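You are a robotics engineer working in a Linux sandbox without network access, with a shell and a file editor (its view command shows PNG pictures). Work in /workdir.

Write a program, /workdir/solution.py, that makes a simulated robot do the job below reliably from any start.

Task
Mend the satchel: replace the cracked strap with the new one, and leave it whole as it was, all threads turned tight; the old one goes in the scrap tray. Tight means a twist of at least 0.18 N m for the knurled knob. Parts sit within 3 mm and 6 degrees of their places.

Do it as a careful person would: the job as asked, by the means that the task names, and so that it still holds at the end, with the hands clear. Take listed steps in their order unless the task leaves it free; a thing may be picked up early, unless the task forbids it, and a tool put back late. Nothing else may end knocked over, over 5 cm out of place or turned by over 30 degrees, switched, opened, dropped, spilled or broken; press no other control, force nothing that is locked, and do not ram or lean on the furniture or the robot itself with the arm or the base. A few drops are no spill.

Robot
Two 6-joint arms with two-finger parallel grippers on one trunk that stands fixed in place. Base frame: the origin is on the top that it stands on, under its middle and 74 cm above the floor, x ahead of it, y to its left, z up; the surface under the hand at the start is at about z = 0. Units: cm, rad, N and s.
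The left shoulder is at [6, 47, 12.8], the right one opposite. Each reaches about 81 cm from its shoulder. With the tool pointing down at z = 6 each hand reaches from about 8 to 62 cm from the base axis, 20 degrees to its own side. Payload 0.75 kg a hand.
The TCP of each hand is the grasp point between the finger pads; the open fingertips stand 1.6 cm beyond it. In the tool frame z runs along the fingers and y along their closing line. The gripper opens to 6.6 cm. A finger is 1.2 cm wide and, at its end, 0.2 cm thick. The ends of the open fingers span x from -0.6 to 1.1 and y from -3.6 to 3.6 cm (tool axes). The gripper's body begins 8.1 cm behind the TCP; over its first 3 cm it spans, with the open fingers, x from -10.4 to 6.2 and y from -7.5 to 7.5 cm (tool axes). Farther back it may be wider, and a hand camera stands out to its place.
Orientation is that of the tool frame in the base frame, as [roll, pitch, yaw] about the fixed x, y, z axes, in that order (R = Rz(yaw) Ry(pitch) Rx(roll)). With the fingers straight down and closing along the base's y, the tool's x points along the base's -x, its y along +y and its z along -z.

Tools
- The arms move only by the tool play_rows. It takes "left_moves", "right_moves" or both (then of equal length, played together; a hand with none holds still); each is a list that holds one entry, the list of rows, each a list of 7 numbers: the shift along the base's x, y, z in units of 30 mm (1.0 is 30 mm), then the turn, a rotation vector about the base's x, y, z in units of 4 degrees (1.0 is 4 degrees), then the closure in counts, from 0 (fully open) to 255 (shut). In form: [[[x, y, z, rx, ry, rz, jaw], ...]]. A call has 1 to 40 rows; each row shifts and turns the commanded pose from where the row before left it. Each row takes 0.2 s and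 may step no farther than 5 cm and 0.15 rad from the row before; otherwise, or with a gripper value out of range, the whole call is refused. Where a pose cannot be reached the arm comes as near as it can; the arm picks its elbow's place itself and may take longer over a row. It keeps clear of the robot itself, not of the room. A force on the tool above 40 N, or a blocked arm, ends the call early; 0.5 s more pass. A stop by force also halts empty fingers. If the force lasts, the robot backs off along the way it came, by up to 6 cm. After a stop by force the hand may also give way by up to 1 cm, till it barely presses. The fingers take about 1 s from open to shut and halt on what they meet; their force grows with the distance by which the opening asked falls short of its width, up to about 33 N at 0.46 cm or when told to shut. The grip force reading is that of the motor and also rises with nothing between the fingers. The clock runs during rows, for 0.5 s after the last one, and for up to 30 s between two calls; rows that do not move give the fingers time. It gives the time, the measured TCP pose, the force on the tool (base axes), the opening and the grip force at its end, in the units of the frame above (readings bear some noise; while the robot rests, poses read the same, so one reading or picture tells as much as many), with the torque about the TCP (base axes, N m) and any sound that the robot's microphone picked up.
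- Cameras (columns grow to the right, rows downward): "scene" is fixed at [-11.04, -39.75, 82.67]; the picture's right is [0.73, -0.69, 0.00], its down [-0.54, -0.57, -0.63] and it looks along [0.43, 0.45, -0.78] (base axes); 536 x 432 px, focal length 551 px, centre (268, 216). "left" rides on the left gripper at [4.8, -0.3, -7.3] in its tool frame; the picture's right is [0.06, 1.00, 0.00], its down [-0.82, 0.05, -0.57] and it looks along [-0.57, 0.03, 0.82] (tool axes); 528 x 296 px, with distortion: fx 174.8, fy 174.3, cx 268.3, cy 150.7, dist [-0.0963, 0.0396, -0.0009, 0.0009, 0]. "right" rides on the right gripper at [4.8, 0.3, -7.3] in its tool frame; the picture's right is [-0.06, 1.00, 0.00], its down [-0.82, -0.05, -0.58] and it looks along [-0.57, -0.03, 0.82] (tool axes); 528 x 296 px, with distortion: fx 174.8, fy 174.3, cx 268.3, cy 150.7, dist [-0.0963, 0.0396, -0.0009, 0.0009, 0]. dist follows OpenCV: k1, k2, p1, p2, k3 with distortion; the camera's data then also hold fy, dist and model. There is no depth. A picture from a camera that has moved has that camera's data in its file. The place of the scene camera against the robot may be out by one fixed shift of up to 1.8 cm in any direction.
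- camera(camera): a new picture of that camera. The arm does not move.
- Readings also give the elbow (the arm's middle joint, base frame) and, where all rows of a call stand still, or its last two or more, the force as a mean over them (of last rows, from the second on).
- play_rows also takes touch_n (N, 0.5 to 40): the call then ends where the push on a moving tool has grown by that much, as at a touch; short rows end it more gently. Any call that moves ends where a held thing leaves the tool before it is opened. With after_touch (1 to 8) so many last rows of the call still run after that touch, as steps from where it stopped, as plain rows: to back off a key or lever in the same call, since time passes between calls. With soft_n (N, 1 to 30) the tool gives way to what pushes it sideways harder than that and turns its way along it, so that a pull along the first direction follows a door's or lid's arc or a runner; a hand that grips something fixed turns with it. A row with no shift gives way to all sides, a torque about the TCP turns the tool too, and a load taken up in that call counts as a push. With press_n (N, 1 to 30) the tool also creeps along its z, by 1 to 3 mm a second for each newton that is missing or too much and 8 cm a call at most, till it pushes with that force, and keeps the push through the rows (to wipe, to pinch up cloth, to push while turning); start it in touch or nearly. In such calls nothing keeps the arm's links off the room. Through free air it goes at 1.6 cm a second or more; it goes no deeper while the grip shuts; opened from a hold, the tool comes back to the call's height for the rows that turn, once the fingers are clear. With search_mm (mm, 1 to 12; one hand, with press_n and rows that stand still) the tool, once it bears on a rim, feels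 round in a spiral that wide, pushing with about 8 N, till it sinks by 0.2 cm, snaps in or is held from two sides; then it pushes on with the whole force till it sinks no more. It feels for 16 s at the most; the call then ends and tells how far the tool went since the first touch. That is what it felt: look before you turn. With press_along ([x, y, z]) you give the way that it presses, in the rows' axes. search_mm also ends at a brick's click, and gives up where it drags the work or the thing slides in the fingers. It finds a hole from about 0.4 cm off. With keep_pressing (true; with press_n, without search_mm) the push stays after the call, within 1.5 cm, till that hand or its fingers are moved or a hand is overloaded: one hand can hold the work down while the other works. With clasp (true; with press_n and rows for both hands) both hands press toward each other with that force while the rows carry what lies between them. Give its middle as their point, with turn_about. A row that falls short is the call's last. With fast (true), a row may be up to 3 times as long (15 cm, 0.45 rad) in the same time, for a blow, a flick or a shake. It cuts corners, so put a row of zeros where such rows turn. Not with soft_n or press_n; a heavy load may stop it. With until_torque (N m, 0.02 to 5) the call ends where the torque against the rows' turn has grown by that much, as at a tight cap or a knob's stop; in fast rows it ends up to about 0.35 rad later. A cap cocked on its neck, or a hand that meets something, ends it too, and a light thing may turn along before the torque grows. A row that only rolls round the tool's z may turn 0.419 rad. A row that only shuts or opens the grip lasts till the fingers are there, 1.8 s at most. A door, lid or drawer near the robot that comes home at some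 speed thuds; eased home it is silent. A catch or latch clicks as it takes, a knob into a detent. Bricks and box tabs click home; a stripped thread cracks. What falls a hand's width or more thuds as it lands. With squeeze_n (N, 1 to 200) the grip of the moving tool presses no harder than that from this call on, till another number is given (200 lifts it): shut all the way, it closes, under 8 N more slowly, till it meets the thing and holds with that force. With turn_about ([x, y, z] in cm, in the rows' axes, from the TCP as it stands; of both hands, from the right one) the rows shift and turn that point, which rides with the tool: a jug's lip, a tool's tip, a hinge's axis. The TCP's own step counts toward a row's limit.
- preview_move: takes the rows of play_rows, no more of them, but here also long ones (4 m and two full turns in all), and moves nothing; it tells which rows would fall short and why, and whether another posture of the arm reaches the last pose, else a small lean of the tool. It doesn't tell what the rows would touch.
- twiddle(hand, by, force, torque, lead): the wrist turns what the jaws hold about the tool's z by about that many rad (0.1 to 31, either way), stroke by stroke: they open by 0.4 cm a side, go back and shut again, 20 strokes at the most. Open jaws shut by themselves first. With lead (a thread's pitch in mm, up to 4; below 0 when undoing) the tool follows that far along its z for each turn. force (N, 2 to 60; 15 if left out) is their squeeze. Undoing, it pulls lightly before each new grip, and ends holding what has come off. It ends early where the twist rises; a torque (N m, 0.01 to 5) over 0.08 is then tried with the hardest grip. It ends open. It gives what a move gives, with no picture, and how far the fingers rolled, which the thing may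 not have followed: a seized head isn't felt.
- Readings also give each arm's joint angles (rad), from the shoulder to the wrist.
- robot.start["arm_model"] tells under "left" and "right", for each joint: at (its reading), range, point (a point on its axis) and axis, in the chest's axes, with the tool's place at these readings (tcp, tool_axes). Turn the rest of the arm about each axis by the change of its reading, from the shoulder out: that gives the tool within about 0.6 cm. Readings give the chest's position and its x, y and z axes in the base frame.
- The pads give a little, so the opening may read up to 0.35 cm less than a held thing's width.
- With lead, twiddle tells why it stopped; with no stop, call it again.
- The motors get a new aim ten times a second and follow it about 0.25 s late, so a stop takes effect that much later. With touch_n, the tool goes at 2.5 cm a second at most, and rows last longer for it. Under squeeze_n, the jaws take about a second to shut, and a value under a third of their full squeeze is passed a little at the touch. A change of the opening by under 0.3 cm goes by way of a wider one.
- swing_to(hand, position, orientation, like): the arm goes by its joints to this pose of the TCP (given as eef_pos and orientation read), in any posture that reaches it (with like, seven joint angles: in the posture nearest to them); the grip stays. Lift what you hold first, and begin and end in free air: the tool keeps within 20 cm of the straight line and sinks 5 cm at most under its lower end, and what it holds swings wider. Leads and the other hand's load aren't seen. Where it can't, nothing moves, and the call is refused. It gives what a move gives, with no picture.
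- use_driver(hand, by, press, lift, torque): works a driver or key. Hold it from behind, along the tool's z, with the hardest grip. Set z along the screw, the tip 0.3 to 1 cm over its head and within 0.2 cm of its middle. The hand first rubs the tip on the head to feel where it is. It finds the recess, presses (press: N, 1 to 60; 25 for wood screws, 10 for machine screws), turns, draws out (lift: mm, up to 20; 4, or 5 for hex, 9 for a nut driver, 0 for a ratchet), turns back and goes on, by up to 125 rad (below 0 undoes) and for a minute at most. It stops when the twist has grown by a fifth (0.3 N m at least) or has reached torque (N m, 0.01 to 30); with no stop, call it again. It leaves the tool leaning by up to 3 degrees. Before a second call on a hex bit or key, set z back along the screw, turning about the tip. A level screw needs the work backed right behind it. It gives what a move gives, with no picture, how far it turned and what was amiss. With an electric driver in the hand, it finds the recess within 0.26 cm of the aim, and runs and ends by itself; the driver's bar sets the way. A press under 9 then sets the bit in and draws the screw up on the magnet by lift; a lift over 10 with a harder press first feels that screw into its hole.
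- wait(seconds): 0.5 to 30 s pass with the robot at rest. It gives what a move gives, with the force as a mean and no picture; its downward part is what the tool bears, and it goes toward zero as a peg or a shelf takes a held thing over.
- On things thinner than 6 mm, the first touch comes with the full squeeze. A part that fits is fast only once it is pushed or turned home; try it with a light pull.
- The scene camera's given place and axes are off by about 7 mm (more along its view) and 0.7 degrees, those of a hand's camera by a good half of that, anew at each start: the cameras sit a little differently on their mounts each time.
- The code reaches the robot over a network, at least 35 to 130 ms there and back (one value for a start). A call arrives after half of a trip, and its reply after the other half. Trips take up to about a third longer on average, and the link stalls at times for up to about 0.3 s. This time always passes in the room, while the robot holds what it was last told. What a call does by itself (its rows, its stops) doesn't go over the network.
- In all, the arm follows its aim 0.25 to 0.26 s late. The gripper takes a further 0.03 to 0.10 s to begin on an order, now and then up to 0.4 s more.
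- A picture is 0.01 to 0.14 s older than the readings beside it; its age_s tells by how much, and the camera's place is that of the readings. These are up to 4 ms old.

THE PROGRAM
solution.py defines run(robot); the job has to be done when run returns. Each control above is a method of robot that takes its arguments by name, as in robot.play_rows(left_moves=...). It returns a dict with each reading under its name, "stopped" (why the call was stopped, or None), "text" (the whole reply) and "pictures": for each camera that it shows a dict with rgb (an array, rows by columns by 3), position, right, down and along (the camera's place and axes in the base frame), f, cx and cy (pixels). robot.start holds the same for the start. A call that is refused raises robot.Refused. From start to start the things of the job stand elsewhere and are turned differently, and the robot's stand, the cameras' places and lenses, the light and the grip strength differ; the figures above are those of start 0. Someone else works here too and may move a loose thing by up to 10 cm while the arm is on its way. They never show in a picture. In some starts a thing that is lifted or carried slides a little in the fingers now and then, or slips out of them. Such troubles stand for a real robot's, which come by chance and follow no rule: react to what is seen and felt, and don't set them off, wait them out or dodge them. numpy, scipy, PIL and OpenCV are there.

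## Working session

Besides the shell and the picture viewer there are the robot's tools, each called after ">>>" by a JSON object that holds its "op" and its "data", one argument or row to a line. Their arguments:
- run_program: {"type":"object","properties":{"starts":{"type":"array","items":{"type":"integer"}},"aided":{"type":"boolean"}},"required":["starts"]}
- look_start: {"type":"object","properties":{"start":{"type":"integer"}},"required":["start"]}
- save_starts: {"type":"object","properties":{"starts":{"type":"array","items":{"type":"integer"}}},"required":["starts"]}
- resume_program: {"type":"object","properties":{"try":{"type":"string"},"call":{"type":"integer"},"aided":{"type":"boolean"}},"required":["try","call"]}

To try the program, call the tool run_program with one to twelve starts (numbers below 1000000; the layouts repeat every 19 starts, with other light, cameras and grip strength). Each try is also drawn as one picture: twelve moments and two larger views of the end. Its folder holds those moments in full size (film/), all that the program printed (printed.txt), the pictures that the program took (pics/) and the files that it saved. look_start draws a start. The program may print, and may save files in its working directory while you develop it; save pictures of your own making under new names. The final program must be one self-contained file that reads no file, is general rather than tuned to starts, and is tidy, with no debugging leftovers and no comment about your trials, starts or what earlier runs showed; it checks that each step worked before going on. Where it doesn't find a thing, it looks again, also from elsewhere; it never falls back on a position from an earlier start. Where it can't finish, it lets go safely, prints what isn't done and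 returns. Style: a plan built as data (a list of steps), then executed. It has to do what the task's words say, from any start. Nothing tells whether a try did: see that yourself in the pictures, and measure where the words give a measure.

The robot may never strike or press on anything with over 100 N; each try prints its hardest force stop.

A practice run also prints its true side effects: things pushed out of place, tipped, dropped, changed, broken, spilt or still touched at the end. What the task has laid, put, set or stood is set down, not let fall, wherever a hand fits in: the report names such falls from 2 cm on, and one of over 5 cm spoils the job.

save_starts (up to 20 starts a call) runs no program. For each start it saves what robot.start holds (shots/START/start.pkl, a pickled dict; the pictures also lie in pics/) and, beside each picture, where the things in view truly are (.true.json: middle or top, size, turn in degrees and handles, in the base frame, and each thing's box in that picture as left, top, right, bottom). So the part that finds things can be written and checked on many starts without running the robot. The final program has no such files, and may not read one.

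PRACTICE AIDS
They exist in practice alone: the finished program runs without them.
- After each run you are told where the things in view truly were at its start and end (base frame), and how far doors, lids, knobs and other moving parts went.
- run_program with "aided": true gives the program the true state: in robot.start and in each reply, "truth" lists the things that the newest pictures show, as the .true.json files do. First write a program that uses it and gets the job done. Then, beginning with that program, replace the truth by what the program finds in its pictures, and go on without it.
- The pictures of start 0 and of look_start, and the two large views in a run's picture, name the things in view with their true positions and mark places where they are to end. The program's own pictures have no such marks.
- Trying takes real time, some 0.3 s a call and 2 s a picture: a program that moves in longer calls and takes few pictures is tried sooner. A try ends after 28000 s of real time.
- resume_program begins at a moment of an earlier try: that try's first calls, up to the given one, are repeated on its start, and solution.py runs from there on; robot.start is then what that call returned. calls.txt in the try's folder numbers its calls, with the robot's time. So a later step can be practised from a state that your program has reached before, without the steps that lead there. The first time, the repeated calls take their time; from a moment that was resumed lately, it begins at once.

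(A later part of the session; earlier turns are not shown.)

```bash
cd /workdir/src && cat d_job.py
```

```text
# ---------------------------------------------------------------- the job

KNOB_WIDTH, STRAP_WIDTH = 2.5, 3.5                  # what the grip reads on them
KNOB_TIGHT, KNOB_FREE = 0.4, 1.04                   # its underside over the flap, screwed home and just off its thread
KNOB_GRIP = 1.68                                    # the TCP over the knob's underside
DEEPEST = 2.2                                       # the TCP over the flap with the fingertips just clear of a strap
STROKE = 2.95                                       # the wrist's travel to either side
LEAD = 0.1 * STROKE / np.pi                         # how far one stroke takes the knob
SNUG, TIGHT, ENOUGH = 0.1, 0.29, 0.22               # N m beyond the wrist's idle twist
ASIDE = np.array([2.5, -6, 0])                      # a free spot on the flap
# Where the TCP grips a strap (along it, over its underside) and how high will do if the fingers land on something.
STRAP_GRIPS = [(-3.55, 1.8, 2.45), (-5.9, 1.62, 1.8), (-3.55, 1.8, 2.75)]
STRAP_PLAY = np.array([0.3, 0.1, 0.3, 2 * DEG, 4 * DEG, 2 * DEG])
KNOB_PLAY = np.array([0.2, 0.03, 0.05, 1e-3, 1e-3, 1e-3])
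TABLE = ((8, 52), (-46, 46))
PARKS = {"right": [spot(33, -31, 20), spot(28, -26, 16), spot(30, -12, 18, -45)],
         "left": [spot(33, 31, 20), spot(28, 26, 16), spot(30, 12, 18, 45)]}
SATCHEL_VIEWS = {"right": [spot(22, -8, 22), spot(30, -14, 22), spot(30, -4, 24)],
                 "left": [spot(22, 8, 22), spot(30, 14, 22), spot(30, 4, 24)]}
LEFT_VIEWS = [spot(24, 22, 21), spot(30, 10, 21, 90), spot(22, 6, 22), spot(36, 24, 22), spot(30, 30, 22, -45)]
RIGHT_VIEWS = [spot(25, -28, 19), spot(30, -18, 20, -90), spot(22, -8, 22), spot(36, -30, 19), spot(18, -22, 19, -45)]
KNOB_VIEWS = [(0, -4, 6), (-3, 0, 10), (-6, -8, 10), (2, -12, 10), (2, 4, 10), (-10, 0, 12)]


def set_down(arm, target):
    """Lower what is held until it rests, at about a pose of the tool, and let go."""
    arm.glide(moved(target, 1.0 * Z))
    if not arm.sink(3):
        raise Trouble("nothing bears the load")
    arm.relax()
    arm.open(arm.width + 1.2)
    arm.rise(3)


def pick_strap(arm):
    """Grip the watched strap by its keeper or, where something stands in the fingers' way, by its leather."""
    arm.open(4.4)
    for along, height, highest in STRAP_GRIPS:
        arm.glide(arm.at(along, 0, 4.6))
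        arm.look()
        down = -arm.place()[:3, 2]
        arm.settle(arm.at(along, 0, 3.6), 0.08, down)
        arm.sink(arm.against()[2] - height, down)
        if arm.against()[2] < highest:
            arm.relax()
            arm.grip(STRAP_WIDTH)
            arm.held = inv(spot(*arm.against() * [1, 0, 1]))
            arm.rise(1.8)
            return
    raise Trouble(f"the fingers do not get down beside the {arm.kind.name}")


class Job:
    """The steps of the job, and what is known about its things."""

    def __init__(self, robot):
        self.arms = {side: Arm(robot, side) for side in PARKS}
        self.arm = self.satchel = self.tray = self.cracked = None
        self.knob_height, self.idle_twists = KNOB_TIGHT, []

    def use(self, side):
        """Work with one arm, the other out of its way."""
        if self.arm is not self.arms[side]:
            if self.arm:
                self.park()
            self.arm = self.arms[side]
            self.arm.anchor()

    def park(self):
        self.arm.travel(PARKS[self.arm.side][0])

    def back_off(self):
        """After a trouble, let go of all but a load, and rise clear."""
        arm = self.arm
        if arm.width < EMPTY:
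            arm.held = None
        elif arm.held is None and arm.jaw == 255:
            arm.open(arm.width + 1.2)
        arm.rise(max(CLEAR - arm.tool()[2, 3], 2))
        if arm.held is None:
            arm.open()
        arm.anchor()

    def give_up(self):
        """Put down what is carried, right where it is, and clear the hand."""
        if self.arm.held is not None:
            self.arm.sink(CLEAR + 10)
            self.arm.open(self.arm.width + 1.2)
            self.arm.rise(3)
        self.park()

    # finding things

    def rests_there(self, place):
        """Whether a place's height is that of what lies under it, the satchel or the table."""
        u, v, z = carry(inv(self.satchel) @ place, STRAP_MIDDLE)
        inside = min(u + 9.2, 8.6 - u, 13.1 - abs(v))
        return inside > -2.5 if z > -FLAP_Z / 2 else inside < 2.5

    def find(self, kind, known, viewpoints, heights, looks):
        """Find a thing, where it was last seen or else from one viewpoint after another, and look ever closer."""
        arm = self.arm

        def guesses():
            if known is not None:
                yield known
            for viewpoint in viewpoints:
                arm.travel(viewpoint)
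                found = arm.picture().candidates(kind, heights, TABLE)
                yield from [place for place in found if len(heights) == 1 or self.rests_there(place)][:2]

        for guess in guesses():
            try:
                arm.watch(kind, guess)
                for i, look in enumerate(looks):
                    arm.travel(levelled(arm.place()) @ spot(*look))
                    arm.look(afresh=i < 2)
                return arm.place()
            except Missing:
                continue
        raise Missing(f"the {kind.name} is not to be found")

    def find_satchel(self):
        looks = [(-2, 0, 11), (-2, 0, 6)] if self.arm.held is None else [(-2, 0, 7)]
        self.satchel = self.find(SATCHEL, self.satchel, SATCHEL_VIEWS[self.arm.side], [FLAP_Z], looks)

    def find_tray(self):
        self.tray = self.find(TRAY, self.tray, LEFT_VIEWS, [-1], [(0, -0.5, 12.5, 90)])

    def find_strap(self, kind, viewpoints):
        self.find(kind, None, viewpoints, [0.5, FLAP_Z], [(-2, 0, 11.5), (-2, 0, 8)])

    def knob_in(self, view, guess):
        """The knob near a guess, standing on the stud, the strap, the flap or the table; or None."""
        eye, satchel = view.pose[:3, 3], self.arm.place()
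        for height in (KNOB_FREE, KNOB_TIGHT, 0, -FLAP_Z):
            share = (eye[2] - satchel[2, 3] - height - 0.7) / (eye[2] - guess[2, 3] - 0.7)
            place = pose(eye + share * (guess[:3, 3] + 0.7 * Z - eye) - 0.7 * Z, satchel[:3, :3])
            u, v, _ = carry(inv(satchel), place[:3, 3])
            on_strap, on_flap = abs(v) < 1.9 and abs(u + 2.6) < 6.6, abs(v) < 13.3 and abs(u + 0.3) < 9.1
            if {KNOB_FREE: np.hypot(u, v) < 0.7, KNOB_TIGHT: on_strap, 0: on_flap}.get(height, True):
                return view.locate(KNOB, place, KNOB.sd)

    def find_knob(self):
        arm = self.arm
        for look in KNOB_VIEWS:
            arm.travel(arm.at(*look))
            view = arm.look()
            for guess in view.candidates(KNOB, [FLAP_Z, 0], TABLE)[:6]:
                knob = self.knob_in(view, guess)
                if knob is not None:
                    return knob
        raise Missing("the knob is not to be found")

    # the knob

    def ready_hand(self):
        for park in PARKS[self.arm.side]:
            self.arm.glide(park)
            if self.arm.fit_mount(self.arm.picture()):
                return
        raise Trouble("the camera does not show the fingers")

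    def approach_stud(self):
        self.find_satchel()
        self.arm.open(4.0)
        self.arm.glide(self.arm.at(0, 0, 4.5))
        self.arm.look()

    def grip_on_stud(self, height, wound, squeeze):
        """Look, come down round the knob on its stud, wind the wrist up and shut the fingers."""
        arm = self.arm
        arm.roll_to(arm.reach(arm.at(0, 0, height))[5] * arm.clockwise)
        arm.glide(arm.at(0, 0, height + 0.5))
        arm.doubt()
        arm.look()
        self.satchel = arm.place()
        arm.settle(arm.at(0, 0, height))
        arm.relax()
        arm.roll_to(wound)
        arm.grip(KNOB_WIDTH, squeeze)

    def lift_knob(self, underside):
        """Lift the gripped knob from the height at which it stands, unless its thread holds it."""
        arm = self.arm
        held = inv(spot(0, 0, arm.tool()[2, 3] - underside))
        if arm.held_back():
            return False
        arm.held = held
        arm.rise(1.2)
        return True

    def unscrew_knob(self):
        arm = self.arm
        self.approach_stud()
        for _ in range(14):
            height = max(self.knob_height + KNOB_GRIP - LEAD, DEEPEST)
            self.grip_on_stud(height, STROKE, HARDEST if self.knob_height == KNOB_TIGHT else FIRM)
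            arm.roll_to(-STROKE)
            self.knob_height = min(self.knob_height + LEAD, KNOB_FREE)
            if self.knob_height == KNOB_FREE and not arm.held_back():
                arm.held = inv(spot(0, 0, KNOB_GRIP))
                return
            arm.open(4.0)
        raise Trouble("the knob does not come off")

    def take_knob(self):
        """Pinch the knob from two sides, which centres it on the wrist's axis, and lift it."""
        arm = self.arm
        if arm.held is not None:
            return
        self.find_satchel()
        knob = self.find_knob()
        arm.open(4.2)
        arm.travel(knob @ spot(0, 0, 4.5))
        arm.glide(knob @ spot(0, 0, 3.6))
        knob = self.knob_in(arm.picture(), knob)
        if knob is None:
            raise Missing("the knob is not where it was")
        arm.settle(knob @ spot(0, 0, KNOB_GRIP + 0.8))
        arm.sink(0.8)
        arm.relax()
        arm.roll(-np.pi / 2)
        arm.grip(KNOB_WIDTH)
        arm.open(3.6)
        arm.roll(np.pi / 2)
        arm.grip(KNOB_WIDTH)
        if not self.lift_knob(knob[2, 3]):
            raise Trouble("the knob is on its thread")

    def held_over(self, u, v, z):
        """The tool's pose that puts its load at a point of the watched thing."""
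        return self.arm.place() @ pose((u, v, z)) @ inv(self.arm.held)

    def held_height(self):
        return (inv(self.arm.place()) @ self.arm.tool() @ self.arm.held)[2, 3]

    def carry_knob(self, u, v):
        arm = self.arm
        arm.rise(max(1.9 - self.held_height(), 0.5))
        arm.glide(self.held_over(u, v, 1.9))
        arm.doubt()
        return arm.look()

    def set_knob_aside(self):
        arm = self.arm
        if arm.held is None or self.held_height() > 4:
            self.take_knob()
        self.carry_knob(0, -3)
        arm.glide(self.held_over(*ASIDE[:2], 1.9))
        set_down(arm, self.held_over(*ASIDE))
        if norm(carry(inv(arm.place()), self.find_knob()[:3, 3]) - ASIDE) > 2:
            raise Trouble("the knob is not where it was set down")

    def start_knob(self):
        """Seat the knob with a turn backward, give it two strokes, and try it with a light pull."""
        arm = self.arm
        view = self.carry_knob(0, 0)
        seen = view.locate(KNOB, arm.tool() @ arm.held, KNOB_PLAY, 8)
        if seen is not None and norm(gap(seen, arm.tool() @ arm.held)[:3]) > 0.3:
            arm.held = inv(arm.tool()) @ seen
        arm.settle(self.held_over(0, 0, 1.6), 0.04)
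        arm.sink(1.6)
        arm.held = None
        for angle in (-STROKE, STROKE):
            arm.relax(press=0.2)
            arm.roll_to(angle)
        arm.open(4.0)
        self.grip_on_stud(DEEPEST + LEAD, -STROKE, FIRM)
        arm.relax(press=0.15)
        arm.roll_to(STROKE)
        if self.lift_knob(arm.place()[2, 3] + KNOB_FREE):
            raise Trouble("the knob has not taken on its thread")
        arm.open(4.0)

    def feel_twist(self, snug):
        """Turn clockwise in short steps, and in finer ones once snug; returns the greatest twist that was held."""
        arm, idle = self.arm, self.idle_twists
        while not snug and arm.aim[5] * arm.clockwise < STROKE - 0.7:
            arm.roll(0.2)
            snug = len(idle) > 4 and arm.twist - np.median(idle) > SNUG
            idle.append(arm.twist)
        twists, greatest = [arm.twist], 0
        while snug and greatest < TIGHT and len(twists) < 13 and twists[-1] > max(twists) - 0.08:
            arm.roll(0.04)
            twists.append(arm.twist)
            greatest = max(greatest, np.mean(twists[-2:]) - np.median(idle))
        return greatest

    def tighten_knob(self):
        arm, twists = self.arm, [0]
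        if norm(arm.against()) > 4:
            self.approach_stud()
        while twists[-1] < TIGHT and sum(twist > ENOUGH for twist in twists) < 3:
            if len(twists) > 14:
                raise Trouble("the knob does not come tight")
            self.grip_on_stud(DEEPEST + LEAD, -STROKE, HARDEST)
            twists.append(self.feel_twist(snug=twists[-1] > SNUG))
            arm.open(4.0)
        arm.rise(3)

    # the straps

    def take_cracked_strap(self):
        arm = self.arm
        if arm.held is not None:
            return
        if self.cracked:
            self.find_strap(self.cracked, LEFT_VIEWS)
        else:
            self.find_satchel()
            self.cracked = cracked_strap(arm.look(), arm.place())
        pick_strap(arm)

    def scrap_cracked_strap(self):
        arm = self.arm
        self.find_tray()
        goal = np.array([0, 0, TRAY_FLOOR]) - STRAP_MIDDLE
        arm.glide(self.held_over(*goal + 7 * Z))
        self.measure_held(arm.picture(), self.cracked)
        arm.glide(self.held_over(*goal + 3.5 * Z))
        set_down(arm, self.held_over(*goal))
        arm.glide(arm.at(-3, 0, 12))
        strap = arm.look().locate(self.cracked, arm.place() @ pose(goal), self.cracked.sd)
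        if strap is None or (np.abs(carry(inv(arm.place()) @ strap, STRAP_ENDS)) > [8.4, 5, 2]).any():
            raise Trouble("the cracked strap does not lie in the tray")

    def take_new_strap(self):
        if self.arm.held is None:
            self.arm.open()
            self.find_strap(NEW_STRAP, RIGHT_VIEWS)
            pick_strap(self.arm)

    def measure_held(self, view, kind):
        """See how a strap sits in the fingers."""
        place = view.locate(kind, self.arm.tool() @ self.arm.held, STRAP_PLAY)
        if place is None:
            raise Trouble(f"the {kind.name} has moved in the fingers")
        self.arm.held = inv(self.arm.tool()) @ place

    def fit_new_strap(self):
        arm = self.arm
        self.find_satchel()
        for _ in range(5):
            for height in (2.4, 1.8):
                arm.glide(self.held_over(0, 0, height))
                self.measure_held(arm.look(), NEW_STRAP)
            arm.settle(self.held_over(0, 0, 1.5), 0.04)
            arm.sink(2.2)
            if self.held_height() < 0.25:
                arm.relax()
                arm.open(5.0)
                arm.rise(2.5)
                return self.check_strap()
            arm.rise(2.4 - self.held_height())
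            arm.doubt()
        raise Trouble("the new strap does not go over its pegs")

    def check_strap(self):
        arm = self.arm
        arm.glide(arm.at(-3, 0, 5))
        arm.doubt()
        strap = arm.look().locate(NEW_STRAP, arm.place(), STRAP_PLAY)
        self.satchel = arm.place()
        if strap is None or np.abs(carry(inv(self.satchel) @ strap, STRAP_ENDS) - STRAP_ENDS).max() > 0.4:
            raise Trouble("the new strap does not lie in its place")


# A step that fails is tried again, from so many steps back.
Step = namedtuple("Step", "what side action back", defaults=[0])
PLAN = [
    Step("ready the right hand", "right", Job.ready_hand),
    Step("ready the left hand", "left", Job.ready_hand),
    Step("find the scrap tray", "left", Job.find_tray),
    Step("unscrew the knob", "right", Job.unscrew_knob),
    Step("set the knob aside", "right", Job.set_knob_aside),
    Step("take off the cracked strap", "left", Job.take_cracked_strap),
    Step("lay the cracked strap in the scrap tray", "left", Job.scrap_cracked_strap, 1),
    Step("pick up the new strap", "right", Job.take_new_strap),
    Step("fit the new strap", "right", Job.fit_new_strap, 1),
    Step("pick up the knob", "right", Job.take_knob),
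    Step("start the knob on its thread", "right", Job.start_knob, 1),
    Step("turn the knob tight", "right", Job.tighten_knob),
    Step("check the new strap", "right", Job.check_strap),
    Step("clear the hand", "right", Job.park),
]
TRIES = 5


def run(robot):
    job, index, failures = Job(robot), 0, [0] * len(PLAN)
    while index < len(PLAN):
        step = PLAN[index]
        try:
            job.use(step.side)
            step.action(job)
            index += 1
        except (Trouble, robot.Refused) as trouble:
            print(f"Could not {step.what}: {trouble}.")
            failures[index] += 1
            with suppress(Trouble, robot.Refused):
                job.back_off()
            if failures[index] == TRIES:
                with suppress(Trouble, robot.Refused):
                    job.give_up()
                print("Not done:", "; ".join(step.what for step in PLAN[index:]) + ".")
                return
            index -= step.back
    print("The satchel is mended.")
```

```bash
cd /workdir/runs && ls -d 027*; grep -n "=====\|TROUBLE\|STOPPED" 027_start5/log.txt | head -50; awk '/===== pick up the knob/{f=1} f' 027_start5/log.txt | head -70 | cut -c1-260
```

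```text
027_start0
027_start38
027_start42
027_start5
1:   0.8  ===== ready the right hand call 3
4:   5.7  ===== ready the left hand call 7
7:   8.7  ===== find the scrap tray call 9
13:  27.6  ===== unscrew the knob call 16
60: 229.4  ===== set the knob aside call 101
71: 264.3  ===== take off the cracked strap call 121
86: 289.2  ===== lay the cracked strap in the scrap tray call 142
97: 318.8  ===== pick up the new strap call 162
113: 347.2  ===== fit the new strap call 184
129: 383.3  ===== pick up the knob call 210
163: 421.4  ===== start the knob on its thread call 240
170: 436.3  STOPPED stopped in row 14 (right hand): the held thing left the tool; the commanded pose is now the measured one w 0.0 F [0.2 0.4 0.8] 
171: 436.3  TROUBLE stopped in row 14 (right hand): the held thing left the tool; the commanded pose is now the measured one
174: 440.6  ===== pick up the knob call 254
193: 474.3  TROUBLE the knob is on its thread
196: 479.2  ===== pick up the knob call 282
215: 517.8  TROUBLE the knob is on its thread
218: 522.7  ===== pick up the knob call 315
237: 553.4  TROUBLE the knob is on its thread
240: 558.5  ===== pick up the knob call 344
259: 593.0  TROUBLE the knob is on its thread
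262: 598.1  ===== pick up the knob call 375
281: 633.2  TROUBLE the knob is on its thread
 383.3  ===== pick up the knob call 210
 384.8  PIC p33
 384.8  search satchel 5.994758664380583 [(0.67, 25.9, -2.0, 4.0)]
 384.8  fit True [88, 88, 88, 88] place [25.92 -2.04  5.99  0.03  0.03  3.67] r in satch [-2.17 -0.07 10.97 -0.12  0.16 -0.07] F [ 0.3  0.5 -0.9] tw -0.02 w 5.02
 386.6  PIC p34
 386.6  search satchel 5.994324926301735 [(0.54, 25.9, -2.0, 4.0)]
 386.6  fit True [82, 82, 82, 82] place [25.92 -2.    6.    0.01  0.03  3.55] r in satch [-2.   -0.02  5.92 -0.12 -0.06  0.38] F [0.5 0.2 1.2] tw -0.05 w 5.02
 388.2  PIC p35
 388.2  fit True [76] place [25.9  -2.03  6.    0.01  0.04  3.35] r in satch [-0.08 -3.9   5.9  -0.25  0.08  0.06] F [0.5 4.1 0.3] tw -0.03 w 5.02
 388.2  search knob 6.0 [(1.0, 28.8, -8.0, 0.0), (1.0, 28.8, -7.8, 0.0)]
 388.2  search knob 0 []
 388.2  locate knob [14, 14] None
 388.2  locate knob [13, 14] None
 390.0  PIC p36
 390.0  fit True [109] place [25.89 -2.02  6.    0.01  0.03  3.34] r in satch [-2.95 -0.03  9.92 -0.21  0.16  0.1 ] F [-1.4 -3.4 -0.7] tw 0.04 w 5.02
 390.0  search knob 6.0 [(0.81, 28.8, -7.2, 0.0)]
 390.0  search knob 0 [(0.94, 32.4, -9.2, 0.0), (0.84, 23.4, -0.6, 0.0), (0.81, 23.6, -3.8, 0.0)]
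 390.0  locate knob [11, 12] None
 390.0  locate knob [6, 7] None
 390.0  locate knob [11, 10] None
 390.0  locate knob [10, 8] None
 392.4  PIC p37
 392.4  fit True [107] place [25.88 -2.04  6.    0.02  0.02  3.32] r in satch [-5.93 -7.9  10.05 -0.07 -0.17  0.26] F [1.6 3.8 0. ] tw -0.04 w 5.02
 392.4  search knob 6.0 [(0.97, 28.6, -7.8, 0.0), (0.86, 22.2, -1.8, 0.0)]
 392.4  search knob 0 []
 392.4  locate knob [35, 35] [ 0.17 -0.1  -0.01 -0.    0.01  0.  ]
 397.9  PIC p38
 397.9  locate knob [18, 18] [-0.12  0.02  0.    0.   -0.   -0.  ]
 404.0  settle 3 [ -8 -7 -15] [ 6 -4 5] [ 5 0 -4] [-0.3  -0.01  0.03]
 408.1  sink False 0.09/2 0.33/1 0.52/2 0.73/2 r in satch [ 2.4  -5.93  1.72 -0.2  -0.08  0.3 ] F [0.2 0.1 1.8] tw -0.01 w 4.16
 412.9  grip (2.5,) r in satch [ 2.42 -5.92  1.66 -0.18  0.08 90.08] F [2.1 0.9 0.7] tw 0.00 w 2.51 19.2
 418.3  grip (2.5,) r in satch [ 2.34 -5.93  1.69 -0.21  0.17  0.41] F [-0.2  0.8  0.6] tw -0.05 w 2.51 19.6
 419.5  rise 0.45 0.25 r in satch [ 2.29 -5.97  1.93 -0.49  0.35  0.39] F [-0.4 -0.9 -2.9] tw -0.04 w 2.51
 421.4  rise 1.2 1.08 r in satch [ 2.3  -6.03  3.01 -0.61  0.31  0.41] F [ 0.2  0.2 -1.4] tw 0.04 w 2.51
 421.4  ===== start the knob on its thread call 240
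 422.8  rise 0.57 0.37 r in satch [ 2.32 -6.07  3.38 -0.87  0.4   0.41] F [ 0.4  0.4 -2. ] tw -0.00 w 2.51
 424.4  PIC p39 knur ([26.6, -1.6, 8.5], -120.0, 0)
 424.4  fit True [76] place [25.87 -2.06  6.    0.02  0.03  3.33] r in satch [-0.12 -0.1   3.43 -0.3  -0.04 -0.06] F [-1.8 -4.6 -1.4] tw 0.03 w 2.51
 424.4  locate knob [15, 15] [ 0.09  0.04 -0.07 -0.    0.   -0.  ]
 428.5  settle 2 [ 3 -9 -7] [-2 2 4] [ 0.2  -0.16 -0.02]
 432.3  sink True 0.28/1 0.46/1 0.56/6 0.55/9 r in satch [-0.02  0.03  2.77  0.2  -0.2   0.15] F [-0.2 -1.1  9.3] tw -0.03 w 2.51
 436.3  STOPPED stopped in row 14 (right hand): the held thing left the tool; the commanded pose is now the measured one w 0.0 F [0.2 0.4 0.8] 
 436.3  TROUBLE stopped in row 14 (right hand): the held thing left the tool; the commanded pose is now the measured one
 436.3  PRINT Could not start the knob on its thread: stopped in row 14 (right hand): the held thing left the tool; the commanded pose is now the measured one.
 438.3  rise 2.66 3.58 r in satch [ 0.88 -0.34  6.43 -0.49 -1.76 95.49] F [ 0.   0.3 -1.2] tw 0.04 w 0.0
 440.6  ===== pick up the knob call 254
 447.0  PIC p40 leat ([30.2, 0.1, 3.6], -85.0, 0) new ([24.6, -0.4, 6.6], -85.0, 0) knur ([27.2, -0.2, 7.8], -128.0, 0)
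 447.0  search satchel 5.996316277474983 [(0.74, 26.4, -0.5, 4.0)]
 447.0  fit True [99, 99, 99, 99] place [26.42 -0.73  6.    0.02  0.03  4.35] r in satch [-2.57 -1.21 11.   -0.04  0.03 -0.86] F [-1.4 -1.9 -1.6] tw 0.05 w 6.59
 448.8  PIC p41
 448.8  search satchel 5.99564332733593 [(0.59, 26.4, -0.7, 4.0)]
 448.8  fit True [90, 90, 90, 90] place [26.42 -0.74  6.    0.01  0.04  4.31] r in satch [-1.91 -0.01  6.05  0.05 -0.18 -0.21] F [0.6 0.  2. ] tw -0.05 w 6.59
 450.3  PIC p42
 450.3  fit True [85] place [26.43 -0.75  5.99  0.01  0.05  4.32] r in satch [-0.03 -3.89  5.91 -0.09  0.19 -0.18] F [ 2.5  4.  -0.1] tw -0.02 w 6.59
 450.3  search knob 6.0 [(0.95, 26.6, -0.6, 0.0)]
 450.3  search knob 0 []
 450.3  locate knob [16, 16] [0.21 0.1  0.01 0.   0.01 0.  ]
 454.6  PIC p43
 454.6  locate knob [21, 21] [-0.02  0.02 -0.01  0.01  0.01  0.  ]
 458.6  settle 2 [ 4 11 11] [ 4 1 -7] [-0.13  0.17  0.06]
 462.4  sink False 0.04/1 0.41/0 0.51/1 0.72/1 r in satch [-0.09 -0.    2.72 -0.09  0.2   0.25] F [0.6 0.3 1.1] tw -0.05 w 4.19
 467.3  grip (2.5,) r in satch [-0.   -0.03  2.75  0.12  0.16 90.08] F [1.4 2.4 0.5] tw -0.06 w 2.54 18.8
 472.2  grip (2.5,) r in satch [-0.04 -0.04  2.76 -0.01  0.22  0.46] F [-0.1  0.   0.1] tw -0.04 w 2.54 17.9
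 473.5  rise 0.45 0.04 r in satch [-0.06 -0.09  2.8  -0.21  0.24  0.46] F [ 0.   1.4 -8.1] tw 0.03 w 2.54
 474.3  TROUBLE the knob is on its thread
 474.3  PRINT Could not pick up the knob: the knob is on its thread.
 477.2  rise 2.7 2.58 r in satch [-0.12 -0.24  5.38 -0.68  0.41  0.47] F [-0.3  0.1 -1.1] tw 0.01 w 3.74
 479.2  ===== pick up the knob call 282
 480.7  PIC p44 leat ([30.1, -0.1, 3.6], -85.0, 0) new ([24.5, -0.6, 6.6], -85.0, 0) knur ([27.1, -0.4, 7.8], -128.0, 0)
 480.7  search satchel 5.995085471899967 [(0.69, 26.4, -0.7, 4.0)]
```

```bash
cd /workdir/runs && for s in 0 38 42; do echo "--- $s"; awk '/===== start the knob/{f=1} f' 027_start$s/log.txt | grep -v "fit True\|search" | cut -c1-250; done; grep "knur" 027_start5/log.txt | cut -c1-150 | head -20
```

```text
--- 0
 501.4  ===== start the knob on its thread call 282
 502.8  rise 0.5 0.54 r in satch [ 2.47 -5.91  3.73 -0.57  0.56  0.14] F [-0.2 -0.6 -2.1] tw -0.04 w 2.5
 504.4  PIC p43 knur ([32.7, -0.6, 8.5], -124.0, 0)
 504.4  locate knob [9, 10] [-0.22 -0.09  0.04  0.   -0.   -0.  ]
 518.5  settle 7 [ 2  1 -19] [-12 -16 -24] [ 0 15 10] [12 8 12] [13 4 24] [-12  6 -7] [-2 -2 -6] [0.03 0.1  0.25]
 521.4  sink True 0.09/1 0.26/-0 0.48/5 r in satch [-0.02 -0.01  2.78 -0.07  0.12  0.26] F [ 0.2 -0.3  4.6] tw 0.02 w 2.5
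 528.2  roll_to -2.95 r in satch [   0.02    0.      2.73   -0.13    0.12 -132.  ] F [1.  0.7 1.3] tw -0.24 w 2.53
 537.6  roll_to 2.95 r in satch [  -0.02   -0.01    2.64    0.03    0.06 -108.58] F [ 0.3  1.4 -0.6] tw 0.07 w 2.5
 543.0  PIC p44 knur ([32.7, -0.5, 7.7], -97.0, 0)
 547.1  settle 2 [-3 7 11] [-1 -1 0] [ 0.07 -0.19 -0.06]
 555.5  grip (2.5, 20) r in satch [   0.08    0.04    2.32    0.41    0.14 -131.24] F [ 1.6  2.6 -0.2] tw -0.02 w 2.48 18.6
 564.9  roll_to 2.95 r in satch [   0.05    0.06    2.21    0.54    0.04 -108.48] F [ 0.2 -0.9  0.9] tw 0.05 w 2.48
 566.1  rise 0.45 0.13 r in satch [  -0.12   -0.17    2.34   -0.41   -0.38 -108.56] F [-1.4 -2.1 -9.8] tw -0.04 w 2.49
 567.9  ===== turn the knob tight call 313
 572.2  PIC p45 leat ([35.5, -0.7, 3.6], -89.0, 0) new ([29.8, -0.8, 6.6], -89.0, 0) knur ([32.5, -0.7, 7.6], -74.0, 0)
 578.3  settle 3 [-5 -4 -1] [ 7 -15 -14] [ 6 0 -2] [-0.02 -0.02  0.32]
 586.5  grip (2.5, 200) r in satch [  -0.02   -0.04    2.33   -0.35   -0.12 -131.13] F [-2.1 -3.  -0.2] tw -0.04 w 2.48 32.5
 612.5  feel 0 idle 0.055 5 1 5 10 4 5 10 7 6 5 6 9 4 6 5 2 6 4 8 5 6 4 6 6 6 4 r in satch [  0.02  -0.1    2.23  -0.33  -0.07 -68.72] F [-0.8 -0.7  1. ] tw 0.04 w 2.46
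 617.1  PIC p46 new ([29.8, -0.9, 6.6], -89.0, 0) knur ([32.5, -0.8, 7.5], -11.0, 0)
 627.2  settle 5 [ 0 9 -1] [ 9 -7 -1] [-8 1 11] [-4 7 6] [-2 -4 -9] [-0.11 -0.12  0.3 ]
 635.2  grip (2.5, 200) r in satch [  -0.02   -0.02    2.23    0.06   -0.03 -131.13] F [-0.2 -0.6  0.2] tw -0.02 w 2.46 33.2
 660.9  feel 0 idle 0.058 5 6 5 7 9 6 8 3 4 5 3 6 6 4 6 6 6 4 6 6 6 7 6 6 3 6 r in satch [ -0.02  -0.14   2.16  -0.34  -0.23 -68.61] F [-1.7 -3.3 -0.1] tw 0.06 w 2.46
 665.4  PIC p47 leat ([35.4, -0.8, 3.6], -89.0, 0) new ([29.7, -1.0, 6.6], -89.0, 0) knur ([32.4, -0.9, 7.4], 52.0, 0)
 669.5  settle 2 [ 6 -1 11] [-4 -2 -6] [-0.15  0.12 -0.28]
 677.6  grip (2.5, 200) r in satch [  -0.04   -0.06    2.24   -0.37   -0.03 -131.36] F [0.2 0.9 0.1] tw 0.01 w 2.5 33.1
 703.4  feel 0 idle 0.058 6 5 6 8 5 7 6 5 5 6 5 7 7 7 9 5 7 3 5 8 9 6 9 7 5 5 r in satch [ -0.01  -0.14   2.16  -0.52   0.11 -68.66] F [-0.1 -0.7  1.3] tw 0.05 w 2.5
 708.0  PIC p48 leat ([35.3, -0.9, 3.6], -89.0, 0) knur ([32.3, -0.9, 7.4], 115.0, 0)
 718.0  settle 5 [ 2 11 6] [ 4 -4 9] [-23 -14 -42] [19 5 36] [ 7 2 12] [ 0.15 -0.06  0.4 ]
 725.8  grip (2.5, 200) r in satch [  -0.01   -0.03    2.43   -0.24    0.12 -131.5 ] F [ 0.4 -1.2 -0.3] tw -0.08 w 2.5 32.8
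 751.3  feel 0 idle 0.058 5 4 8 5 5 7 8 5 6 7 6 5 7 6 9 2 7 6 7 3 6 4 5 5 3 4 r in satch [  0.04  -0.02   2.37  -0.09  -0.   -68.91] F [-1.  -1.9 -0.3] tw 0.04 w 2.5
 755.9  PIC p49 knur ([32.3, -1.0, 7.3], 178.0, 0)
 764.0  settle 4 [-4 6 3] [-13 -5 -35] [14 8 28] [-1 0 6] [-0.02  0.03 -0.21]
 772.1  grip (2.5, 200) r in satch [   0.04    0.02    2.41    0.06    0.07 -131.38] F [ 1.2  1.2 -0.1] tw 0.03 w 2.5 33.0
 797.9  feel 0 idle 0.059 4 9 6 6 5 3 5 8 6 7 8 7 8 4 8 7 8 4 7 7 3 7 2 6 9 14 r in satch [  0.     0.02   2.33   0.09   0.05 -68.48] F [ 2.   1.4 -0.1] tw 0.14 w 2.5
 802.6  PIC p50 new ([29.6, -1.0, 6.6], -89.0, 0) knur ([32.3, -0.9, 7.2], -120.0, 0)
 804.7  settle 1 [ 0 -1 -5] [0.07 0.19 0.11]
 812.6  grip (2.5, 200) r in satch [   0.04    0.03    2.37   -0.05    0.33 -131.35] F [0.6 0.3 0.1] tw 0.01 w 2.49 33.1
 817.6  feel 0.31 idle 0.059 24 .21 .26 .34 .36 .39 r in satch [   0.08    0.04    2.37    0.19    0.32 -153.08] F [2.  2.8 3. ] tw 0.39 w 2.49
 820.6  rise 3 3.01 r in satch [   0.07    0.06    5.34   -0.12    0.26 -153.8 ] F [ 0.8  2.5 -0.3] tw -0.04 w 3.99
 820.6  ===== check the new strap call 512
 833.6  PIC p51 knur ([32.3, -0.9, 7.2], -138.0, 0)
 833.6  locate new strap [49, 49] [-0.08 -0.04 -0.03  0.01 -1.31 -0.04]
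 833.6  ===== clear the hand call 515
 839.6  PRINT The satchel is mended.
--- 38
 457.2  ===== start the knob on its thread call 269
 458.5  rise 0.56 0.46 r in satch [ 2.23 -6.27  3.52 -0.84  0.53  0.15] F [ 0.8  0.4 -2.5] tw -0.01 w 2.52
 460.1  PIC p43 knur ([32.5, -0.5, 8.7], -123.0, 0)
 460.1  locate knob [13, 12] [-0.04  0.04 -0.06 -0.    0.   -0.  ]
 466.1  settle 3 [ 8 -2 -20] [ -6 -14 -22] [4 3 3] [ 0.07 -0.31 -0.19]
 469.9  sink True 0.33/-0 0.36/0 0.59/5 0.59/6 r in satch [ 0.04 -0.    2.75  0.07 -0.39 -0.13] F [ 0.5 -1.   6.5] tw 0.05 w 2.52
 477.3  roll_to -2.95 r in satch [   0.16    0.07    2.69    0.82    0.25 -131.21] F [-0.7 -0.3 -3.6] tw -0.08 w 2.03
 486.6  roll_to 2.95 r in satch [   0.17    0.16    2.62    1.26   -0.01 -108.3 ] F [ 1.2  1.9 -2.7] tw 0.07 w 2.0
 491.9  PIC p44 leat ([36.1, -0.9, 3.6], -87.0, 0) new ([30.4, -1.1, 6.6], -87.0, 0) knur ([33.1, -1.0, 7.7], -80.0, 0)
 497.9  settle 3 [-5 5 12] [13 4 15] [3 1 0] [ 0.01 -0.02  0.26]
 505.9  grip (2.5, 20) r in satch [   0.07    0.03    2.31    0.17   -0.01 -133.64] F [1.5 2.3 3.1] tw 0.04 w 2.52 18.3
 515.3  roll_to 2.95 r in satch [   0.04    0.02    2.22    0.08    0.03 -111.22] F [-0.5  0.2  1. ] tw 0.02 w 2.52
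 516.4  rise 0.45 0.2 r in satch [  -0.1    -0.19    2.42   -0.79   -0.28 -111.33] F [ -1.7  -2.5 -10.9] tw -0.01 w 2.52
 518.1  ===== turn the knob tight call 298
 522.6  PIC p45 leat ([35.9, -1.1, 3.6], -87.0, 0) new ([30.2, -1.4, 6.6], -87.0, 0) knur ([32.9, -1.3, 7.6], -56.0, 0)
 524.7  settle 1 [-1 0 5] [0.21 0.21 0.06]
 532.6  grip (2.5, 200) r in satch [   0.06    0.02    2.35   -0.02    0.54 -134.63] F [-0.6  0.3  0.4] tw 0.01 w 2.46 32.5
 558.0  feel 0 idle 0.062 5 1 6 6 9 6 7 6 4 12 5 7 8 8 7 4 8 4 6 8 6 6 5 6 8 6 r in satch [ -0.01  -0.01   2.27   0.07   0.3  -71.84] F [ 0.7 -0.5  0.6] tw 0.06 w 2.46
 562.5  PIC p46 new ([30.2, -1.5, 6.6], -87.0, 0) knur ([32.9, -1.3, 7.5], 8.0, 0)
 566.6  settle 2 [-1 13 7] [-4 3 8] [ 0.11  0.08 -0.11]
 574.4  grip (2.5, 200) r in satch [  -0.05   -0.06    2.41   -0.39   -0.15 -134.71] F [-1.2 -2.8  0. ] tw -0.03 w 2.52 33.1
 599.4  feel 0 idle 0.063 11 7 8 6 7 10 6 5 5 4 10 6 8 9 9 6 5 6 2 5 9 7 6 6 7 9 r in satch [ -0.02  -0.17   2.32  -0.37   0.11 -71.8 ] F [-2.2 -3.4  1.4] tw 0.09 w 2.52
 603.9  PIC p47 leat ([35.8, -1.2, 3.6], -87.0, 0) new ([30.1, -1.6, 6.6], -87.0, 0) knur ([32.8, -1.4, 7.5], 72.0, 0)
 606.0  settle 1 [-4 1 1] [ 0.1   0.07 -0.1 ]
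 613.6  grip (2.5, 200) r in satch [  -0.06   -0.08    2.23   -0.36    0.08 -134.39] F [-0.7 -0.8 -0.2] tw -0.02 w 2.46 32.5
 638.8  feel 0 idle 0.064 7 2 8 10 3 3 9 10 3 8 4 6 7 3 9 7 4 4 6 9 8 7 6 6 4 7 r in satch [ -0.    -0.22   2.12  -0.48   0.09 -72.05] F [-1.2 -2.5 -0.2] tw 0.07 w 2.46
 643.2  PIC p48 leat ([35.6, -1.4, 3.6], -86.0, 0) new ([29.9, -1.7, 6.6], -87.0, 0) knur ([32.6, -1.6, 7.4], 134.0, 0)
 645.3  settle 1 [1 2 3] [-0.11 -0.02 -0.22]
 653.0  grip (2.5, 200) r in satch [   0.01   -0.03    2.33   -0.09   -0.27 -134.32] F [1.1 2.1 0.6] tw -0.03 w 2.52 32.5
 677.8  feel 0 idle 0.064 8 10 8 7 6 8 4 6 5 3 5 5 7 9 8 7 11 5 4 11 7 5 7 4 5 6 r in satch [ -0.01  -0.12   2.25  -0.58  -0.09 -71.6 ] F [-0.3 -1.8 -0.8] tw 0.06 w 2.49
 682.3  PIC p49 leat ([35.5, -1.5, 3.6], -86.0, 0) new ([29.9, -1.8, 6.6], -86.0, 0) knur ([32.5, -1.6, 7.3], -164.0, 0)
 686.3  settle 2 [ -1 -13 -1] [-1 -3 -6] [-0.16  0.14  0.06]
 694.0  grip (2.5, 200) r in satch [  -0.09   -0.12    2.12   -0.61   -0.27 -134.3 ] F [-1.6 -1.2 -0.3] tw -0.03 w 2.49 33.4
 719.1  feel 0 idle 0.062 5 7 6 3 9 6 7 6 5 7 9 6 4 4 6 6 7 5 6 11 5 6 8 2 9 4 r in satch [  0.02  -0.32   2.04  -0.9    0.06 -71.62] F [-1.4 -3.1  0.9] tw 0.04 w 2.49
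 723.6  PIC p50 leat ([35.5, -1.6, 3.6], -86.0, 0) new ([29.8, -1.9, 6.6], -86.0, 0) knur ([32.5, -1.8, 7.2], -101.0, 0)
 731.6  settle 4 [ 5 -1 7] [ 6 14 -11] [-13 -1 10] [-2 -3 -8] [-0.19  0.09 -0.  ]
 739.3  grip (2.5, 200) r in satch [  -0.01   -0.04    2.29   -0.17   -0.2  -134.34] F [0.2 0.4 0.2] tw 0.02 w 2.49 32.9
 747.2  feel 0.33 idle 0.063 10 18 .20 .17 .26 .23 .30 .32 .37 .41 r in satch [   0.05    0.      2.27    0.12    0.03 -174.13] F [ 1.   0.2 -0.1] tw 0.41 w 2.49
 750.1  rise 3 2.88 r in satch [  -0.01   -0.14    5.23   -0.12   -0.56 -175.34] F [ 1.3  0.3 -1.6] tw 0.03 w 4.0
 750.1  ===== check the new strap call 492
 761.9  PIC p51 new ([29.8, -1.9, 6.6], -87.0, 0) knur ([32.5, -1.8, 7.2], -136.0, 0)
 761.9  locate new strap [51, 51] [-0.06 -0.01 -0.04  0.69 -1.49 -0.18]
 761.9  ===== clear the hand call 495
 767.7  PRINT The satchel is mended.
--- 42
 408.4  ===== start the knob on its thread call 231
 409.8  rise 0.54 0.38 r in satch [ 2.35 -6.18  3.41 -0.58  0.64  0.35] F [ 0.1 -0.9 -2.5] tw 0.01 w 2.51
 411.4  PIC p37 knur ([23.9, -5.7, 8.2], -88.0, 0)
 411.4  locate knob [9, 7] [-0.31 -0.04 -0.05  0.   -0.   -0.  ]
 419.3  settle 4 [ 6 -11 -7] [-2 -5 -2] [-5 14 -2] [-5 -3 -1] [0.07 0.06 0.29]
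 421.2  sink True 0.11/8 0.11/10 r in satch [0.24 0.05 3.19 0.17 0.01 0.28] F [-0.3 -2.3 10.1] tw 0.01 w 2.51
 427.8  roll_to -2.95 r in satch [   0.14    0.06    3.09   -0.25    0.29 -142.13] F [-1.  -1.5 -1.9] tw -0.22 w 2.54
 437.2  roll_to 2.95 r in satch [   0.15    0.04    3.03   -0.02    0.39 -119.09] F [-1.3 -1.5  1. ] tw 0.04 w 2.54
 442.9  PIC p38 leat ([27.0, -4.6, 3.6], -74.0, 0) new ([21.7, -6.1, 6.6], -74.0, 0) knur ([24.1, -5.4, 7.7], -58.0, 0)
 448.9  settle 3 [10 -6 14] [-1 8 -8] [-2 -1 4] [0.13 0.04 0.23]
 456.7  grip (2.5, 20) r in satch [   0.03    0.01    2.38    0.16    0.13 -141.84] F [ 1.2  1.8 -0.1] tw 0.03 w 2.48 19.4
 466.1  roll_to 2.95 r in satch [   0.05   -0.01    2.29    0.15    0.04 -119.34] F [-0.4 -0.4  1.9] tw 0.04 w 2.48
 467.2  rise 0.45 0.02 r in satch [  -0.03   -0.13    2.31   -0.37   -0.14 -119.45] F [ -0.1   0.4 -11.2] tw 0.01 w 2.48
 468.9  ===== turn the knob tight call 259
 473.6  PIC p39 leat ([26.9, -4.8, 3.6], -74.0, 0) new ([21.6, -6.4, 6.6], -74.0, 0) knur ([24.0, -5.6, 7.6], -35.0, 0)
 481.6  settle 4 [ -4 -14 -32] [ 2 10 29] [ -1 -5 -18] [3 2 2] [-0.13  0.16 -0.18]
 489.2  grip (2.5, 200) r in satch [  -0.06   -0.05    2.38   -0.79   -0.21 -142.33] F [-1.3 -2.7  0.1] tw -0.02 w 2.51 32.4
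 514.6  feel 0 idle 0.051 5 2 5 6 5 7 6 6 5 4 5 11 6 4 8 4 9 5 4 5 5 8 5 7 6 6 r in satch [  0.05  -0.11   2.31  -0.43   0.08 -79.38] F [-0.2 -0.6  1.7] tw 0.06 w 2.51
 519.5  PIC p40 new ([21.5, -6.4, 6.6], -74.0, 0) knur ([24.0, -5.6, 7.5], 28.0, 0)
 531.4  settle 6 [-7 -5 6] [-1 14 5] [13 2 4] [ 9 -2 -4] [-12 -8 -9] [ 0 2 18] [ 0.11 -0.09  0.02]
 539.0  grip (2.5, 200) r in satch [   0.02   -0.      2.51    0.19   -0.08 -142.54] F [-0.2  0.6  0.4] tw -0.08 w 2.48 32.6
 564.6  feel 0 idle 0.061 4 5 8 6 7 8 9 8 9 6 7 10 9 7 7 8 7 7 6 5 10 3 8 3 8 6 r in satch [ -0.    -0.02   2.43   0.06  -0.02 -79.56] F [-0.4 -1.2  0.1] tw 0.06 w 2.48
 569.2  PIC p41 knur ([24.0, -5.7, 7.4], 90.0, 0)
 573.3  settle 2 [-3 11 7] [-2 -2 4] [0.15 0.23 0.05]
 580.9  grip (2.5, 200) r in satch [  -0.09   -0.1     2.37   -0.54    0.02 -142.13] F [-1.4 -2.1  0.5] tw 0.01 w 2.51 33.7
 606.4  feel 0 idle 0.063 5 8 7 7 6 3 7 6 7 9 9 6 4 9 6 8 5 3 4 7 6 7 6 8 6 6 r in satch [  0.06  -0.16   2.31  -0.16   0.24 -79.27] F [-1.2 -1.7  0.2] tw 0.06 w 2.48
 611.1  PIC p42 knur ([24.0, -5.7, 7.4], 153.0, 0)
 615.1  settle 2 [11 -1 -4] [-3 -4 -8] [-0.13  0.07 -0.1 ]
 622.8  grip (2.5, 200) r in satch [  -0.11   -0.1     2.27   -0.65   -0.26 -141.99] F [-0.8 -2.6 -0.2] tw -0.02 w 2.51 33.5
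 648.1  feel 0 idle 0.065 8 5 2 7 6 9 9 6 7 8 7 10 6 7 3 7 12 8 8 8 6 9 9 2 5 7 r in satch [  0.    -0.19   2.17  -0.42   0.05 -79.26] F [-0.6 -1.8 -0.1] tw 0.07 w 2.48
 652.8  PIC p43 leat ([26.8, -4.9, 3.6], -74.0, 0) knur ([23.9, -5.7, 7.3], -144.0, 0)
 660.7  settle 4 [-10  4 -13] [-11 -22 -27] [ 2 19 24] [ 1 -4 -8] [-0.06  0.2  -0.23]
 668.2  grip (2.5, 200) r in satch [  -0.06   -0.05    2.23   -0.54    0.12 -142.14] F [ 0.3  1.6 -1.2] tw -0.05 w 2.48 32.7
 693.5  feel 0 idle 0.063 9 6 4 3 6 8 5 8 5 4 3 3 2 8 4 6 6 3 6 10 3 7 4 5 6 10 r in satch [  0.01  -0.15   2.16  -0.37   0.2  -79.08] F [-0.6 -1.9  0.6] tw 0.10 w 2.48
 698.3  PIC p44 new ([21.4, -6.5, 6.6], -74.0, 0) knur ([23.9, -5.8, 7.2], -80.0, 0)
 712.3  settle 7 [ 3 6 17] [-5 0 -8] [ 6 -4 5] [ 4 -8 6] [7 7 4] [-9 5 -5] [12 8 3] [ 0.06 -0.03 -0.02]
 719.9  grip (2.5, 200) r in satch [   0.16    0.08    2.34    0.24   -0.05 -141.91] F [ 0.4  1.4 -0.6] tw -0.07 w 2.51 33.2
 723.9  feel 0.23 idle 0.063 21 .27 .30 .28 .22 r in satch [   0.21    0.04    2.36    0.22    0.08 -161.5 ] F [ 0.1 -1.7 -0.3] tw 0.22 w 2.48
 731.3  PIC p45 leat ([26.8, -5.0, 3.6], -74.0, 0) knur ([23.9, -5.8, 7.2], -95.0, 0)
 741.4  settle 5 [-16 -19 -12] [6 9 9] [14 7 -4] [ 8 4 12] [-1 4 6] [ 0.18 -0.23  0.04]
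 749.0  grip (2.5, 200) r in satch [  -0.05   -0.01    2.39    0.1    -0.23 -141.86] F [-0.5 -1.3  0.2] tw -0.02 w 2.48 32.4
 752.8  feel 0.3 idle 0.063 .30 .31 .35 .35 .38 r in satch [   0.04    0.05    2.37    0.47    0.04 -151.71] F [1.  1.6 1.7] tw 0.38 w 2.51
 755.7  rise 3 2.91 r in satch [  -0.06   -0.01    5.28   -0.23   -0.34 -152.52] F [ 0.2  1.1 -1.3] tw -0.02 w 3.99
 755.7  ===== check the new strap call 479
 768.7  PIC p46 knur ([23.9, -5.8, 7.2], -99.0, 0)
 768.7  locate new strap [52, 52] [ 0.02 -0.02 -0.03  0.12 -1.29 -0.2 ]
 768.7  ===== clear the hand call 482
 774.3  PRINT The satchel is mended.
   3.6  PIC p01 leat ([29.7, -1.2, 3.6], -86.0, 0) new ([22.3, -29.0, 1.4], 18.0, 0) knur ([26.7, -1.4, 7.2], -86.0, 0) crac ([24.1, -1.6, 6.6], -86.0
  68.5  PIC p10 knur ([26.7, -1.4, 7.3], -111.0, 0)
  95.0  PIC p11 knur ([26.7, -1.4, 7.4], -134.0, 0)
 121.3  PIC p12 knur ([26.7, -1.4, 7.5], -157.0, 0)
 151.4  PIC p13 knur ([26.7, -1.4, 7.6], 179.0, 0)
 175.8  PIC p14 knur ([26.7, -1.4, 7.7], 156.0, 0)
 204.1  PIC p15 leat ([29.7, -1.3, 3.6], -86.0, 0) knur ([26.7, -1.5, 7.8], 133.0, 0) crac ([24.1, -1.7, 6.6], -86.0, 0)
 245.0  PIC p16 knur ([26.8, -4.4, 8.7], -120.0, 0)
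 259.2  PIC p17 knur ([29.6, -7.3, 6.8], -120.0, 0)
 424.4  PIC p39 knur ([26.6, -1.6, 8.5], -120.0, 0)
 447.0  PIC p40 leat ([30.2, 0.1, 3.6], -85.0, 0) new ([24.6, -0.4, 6.6], -85.0, 0) knur ([27.2, -0.2, 7.8], -128.0, 0)
 480.7  PIC p44 leat ([30.1, -0.1, 3.6], -85.0, 0) new ([24.5, -0.6, 6.6], -85.0, 0) knur ([27.1, -0.4, 7.8], -128.0, 0)
 524.0  PIC p48 leat ([30.0, -0.3, 3.6], -85.0, 0) new ([24.4, -0.7, 6.6], -85.0, 0) knur ([27.0, -0.5, 7.8], -127.0, 0)
 559.9  PIC p52 leat ([29.9, -0.4, 3.6], -85.0, 0) new ([24.3, -0.9, 6.6], -85.0, 0) knur ([27.0, -0.7, 7.8], -127.0, 0)
 599.8  PIC p56 leat ([29.8, -0.6, 3.6], -84.0, 0) new ([24.2, -1.1, 6.6], -84.0, 0) knur ([26.8, -0.9, 7.8], -127.0, 0)
```

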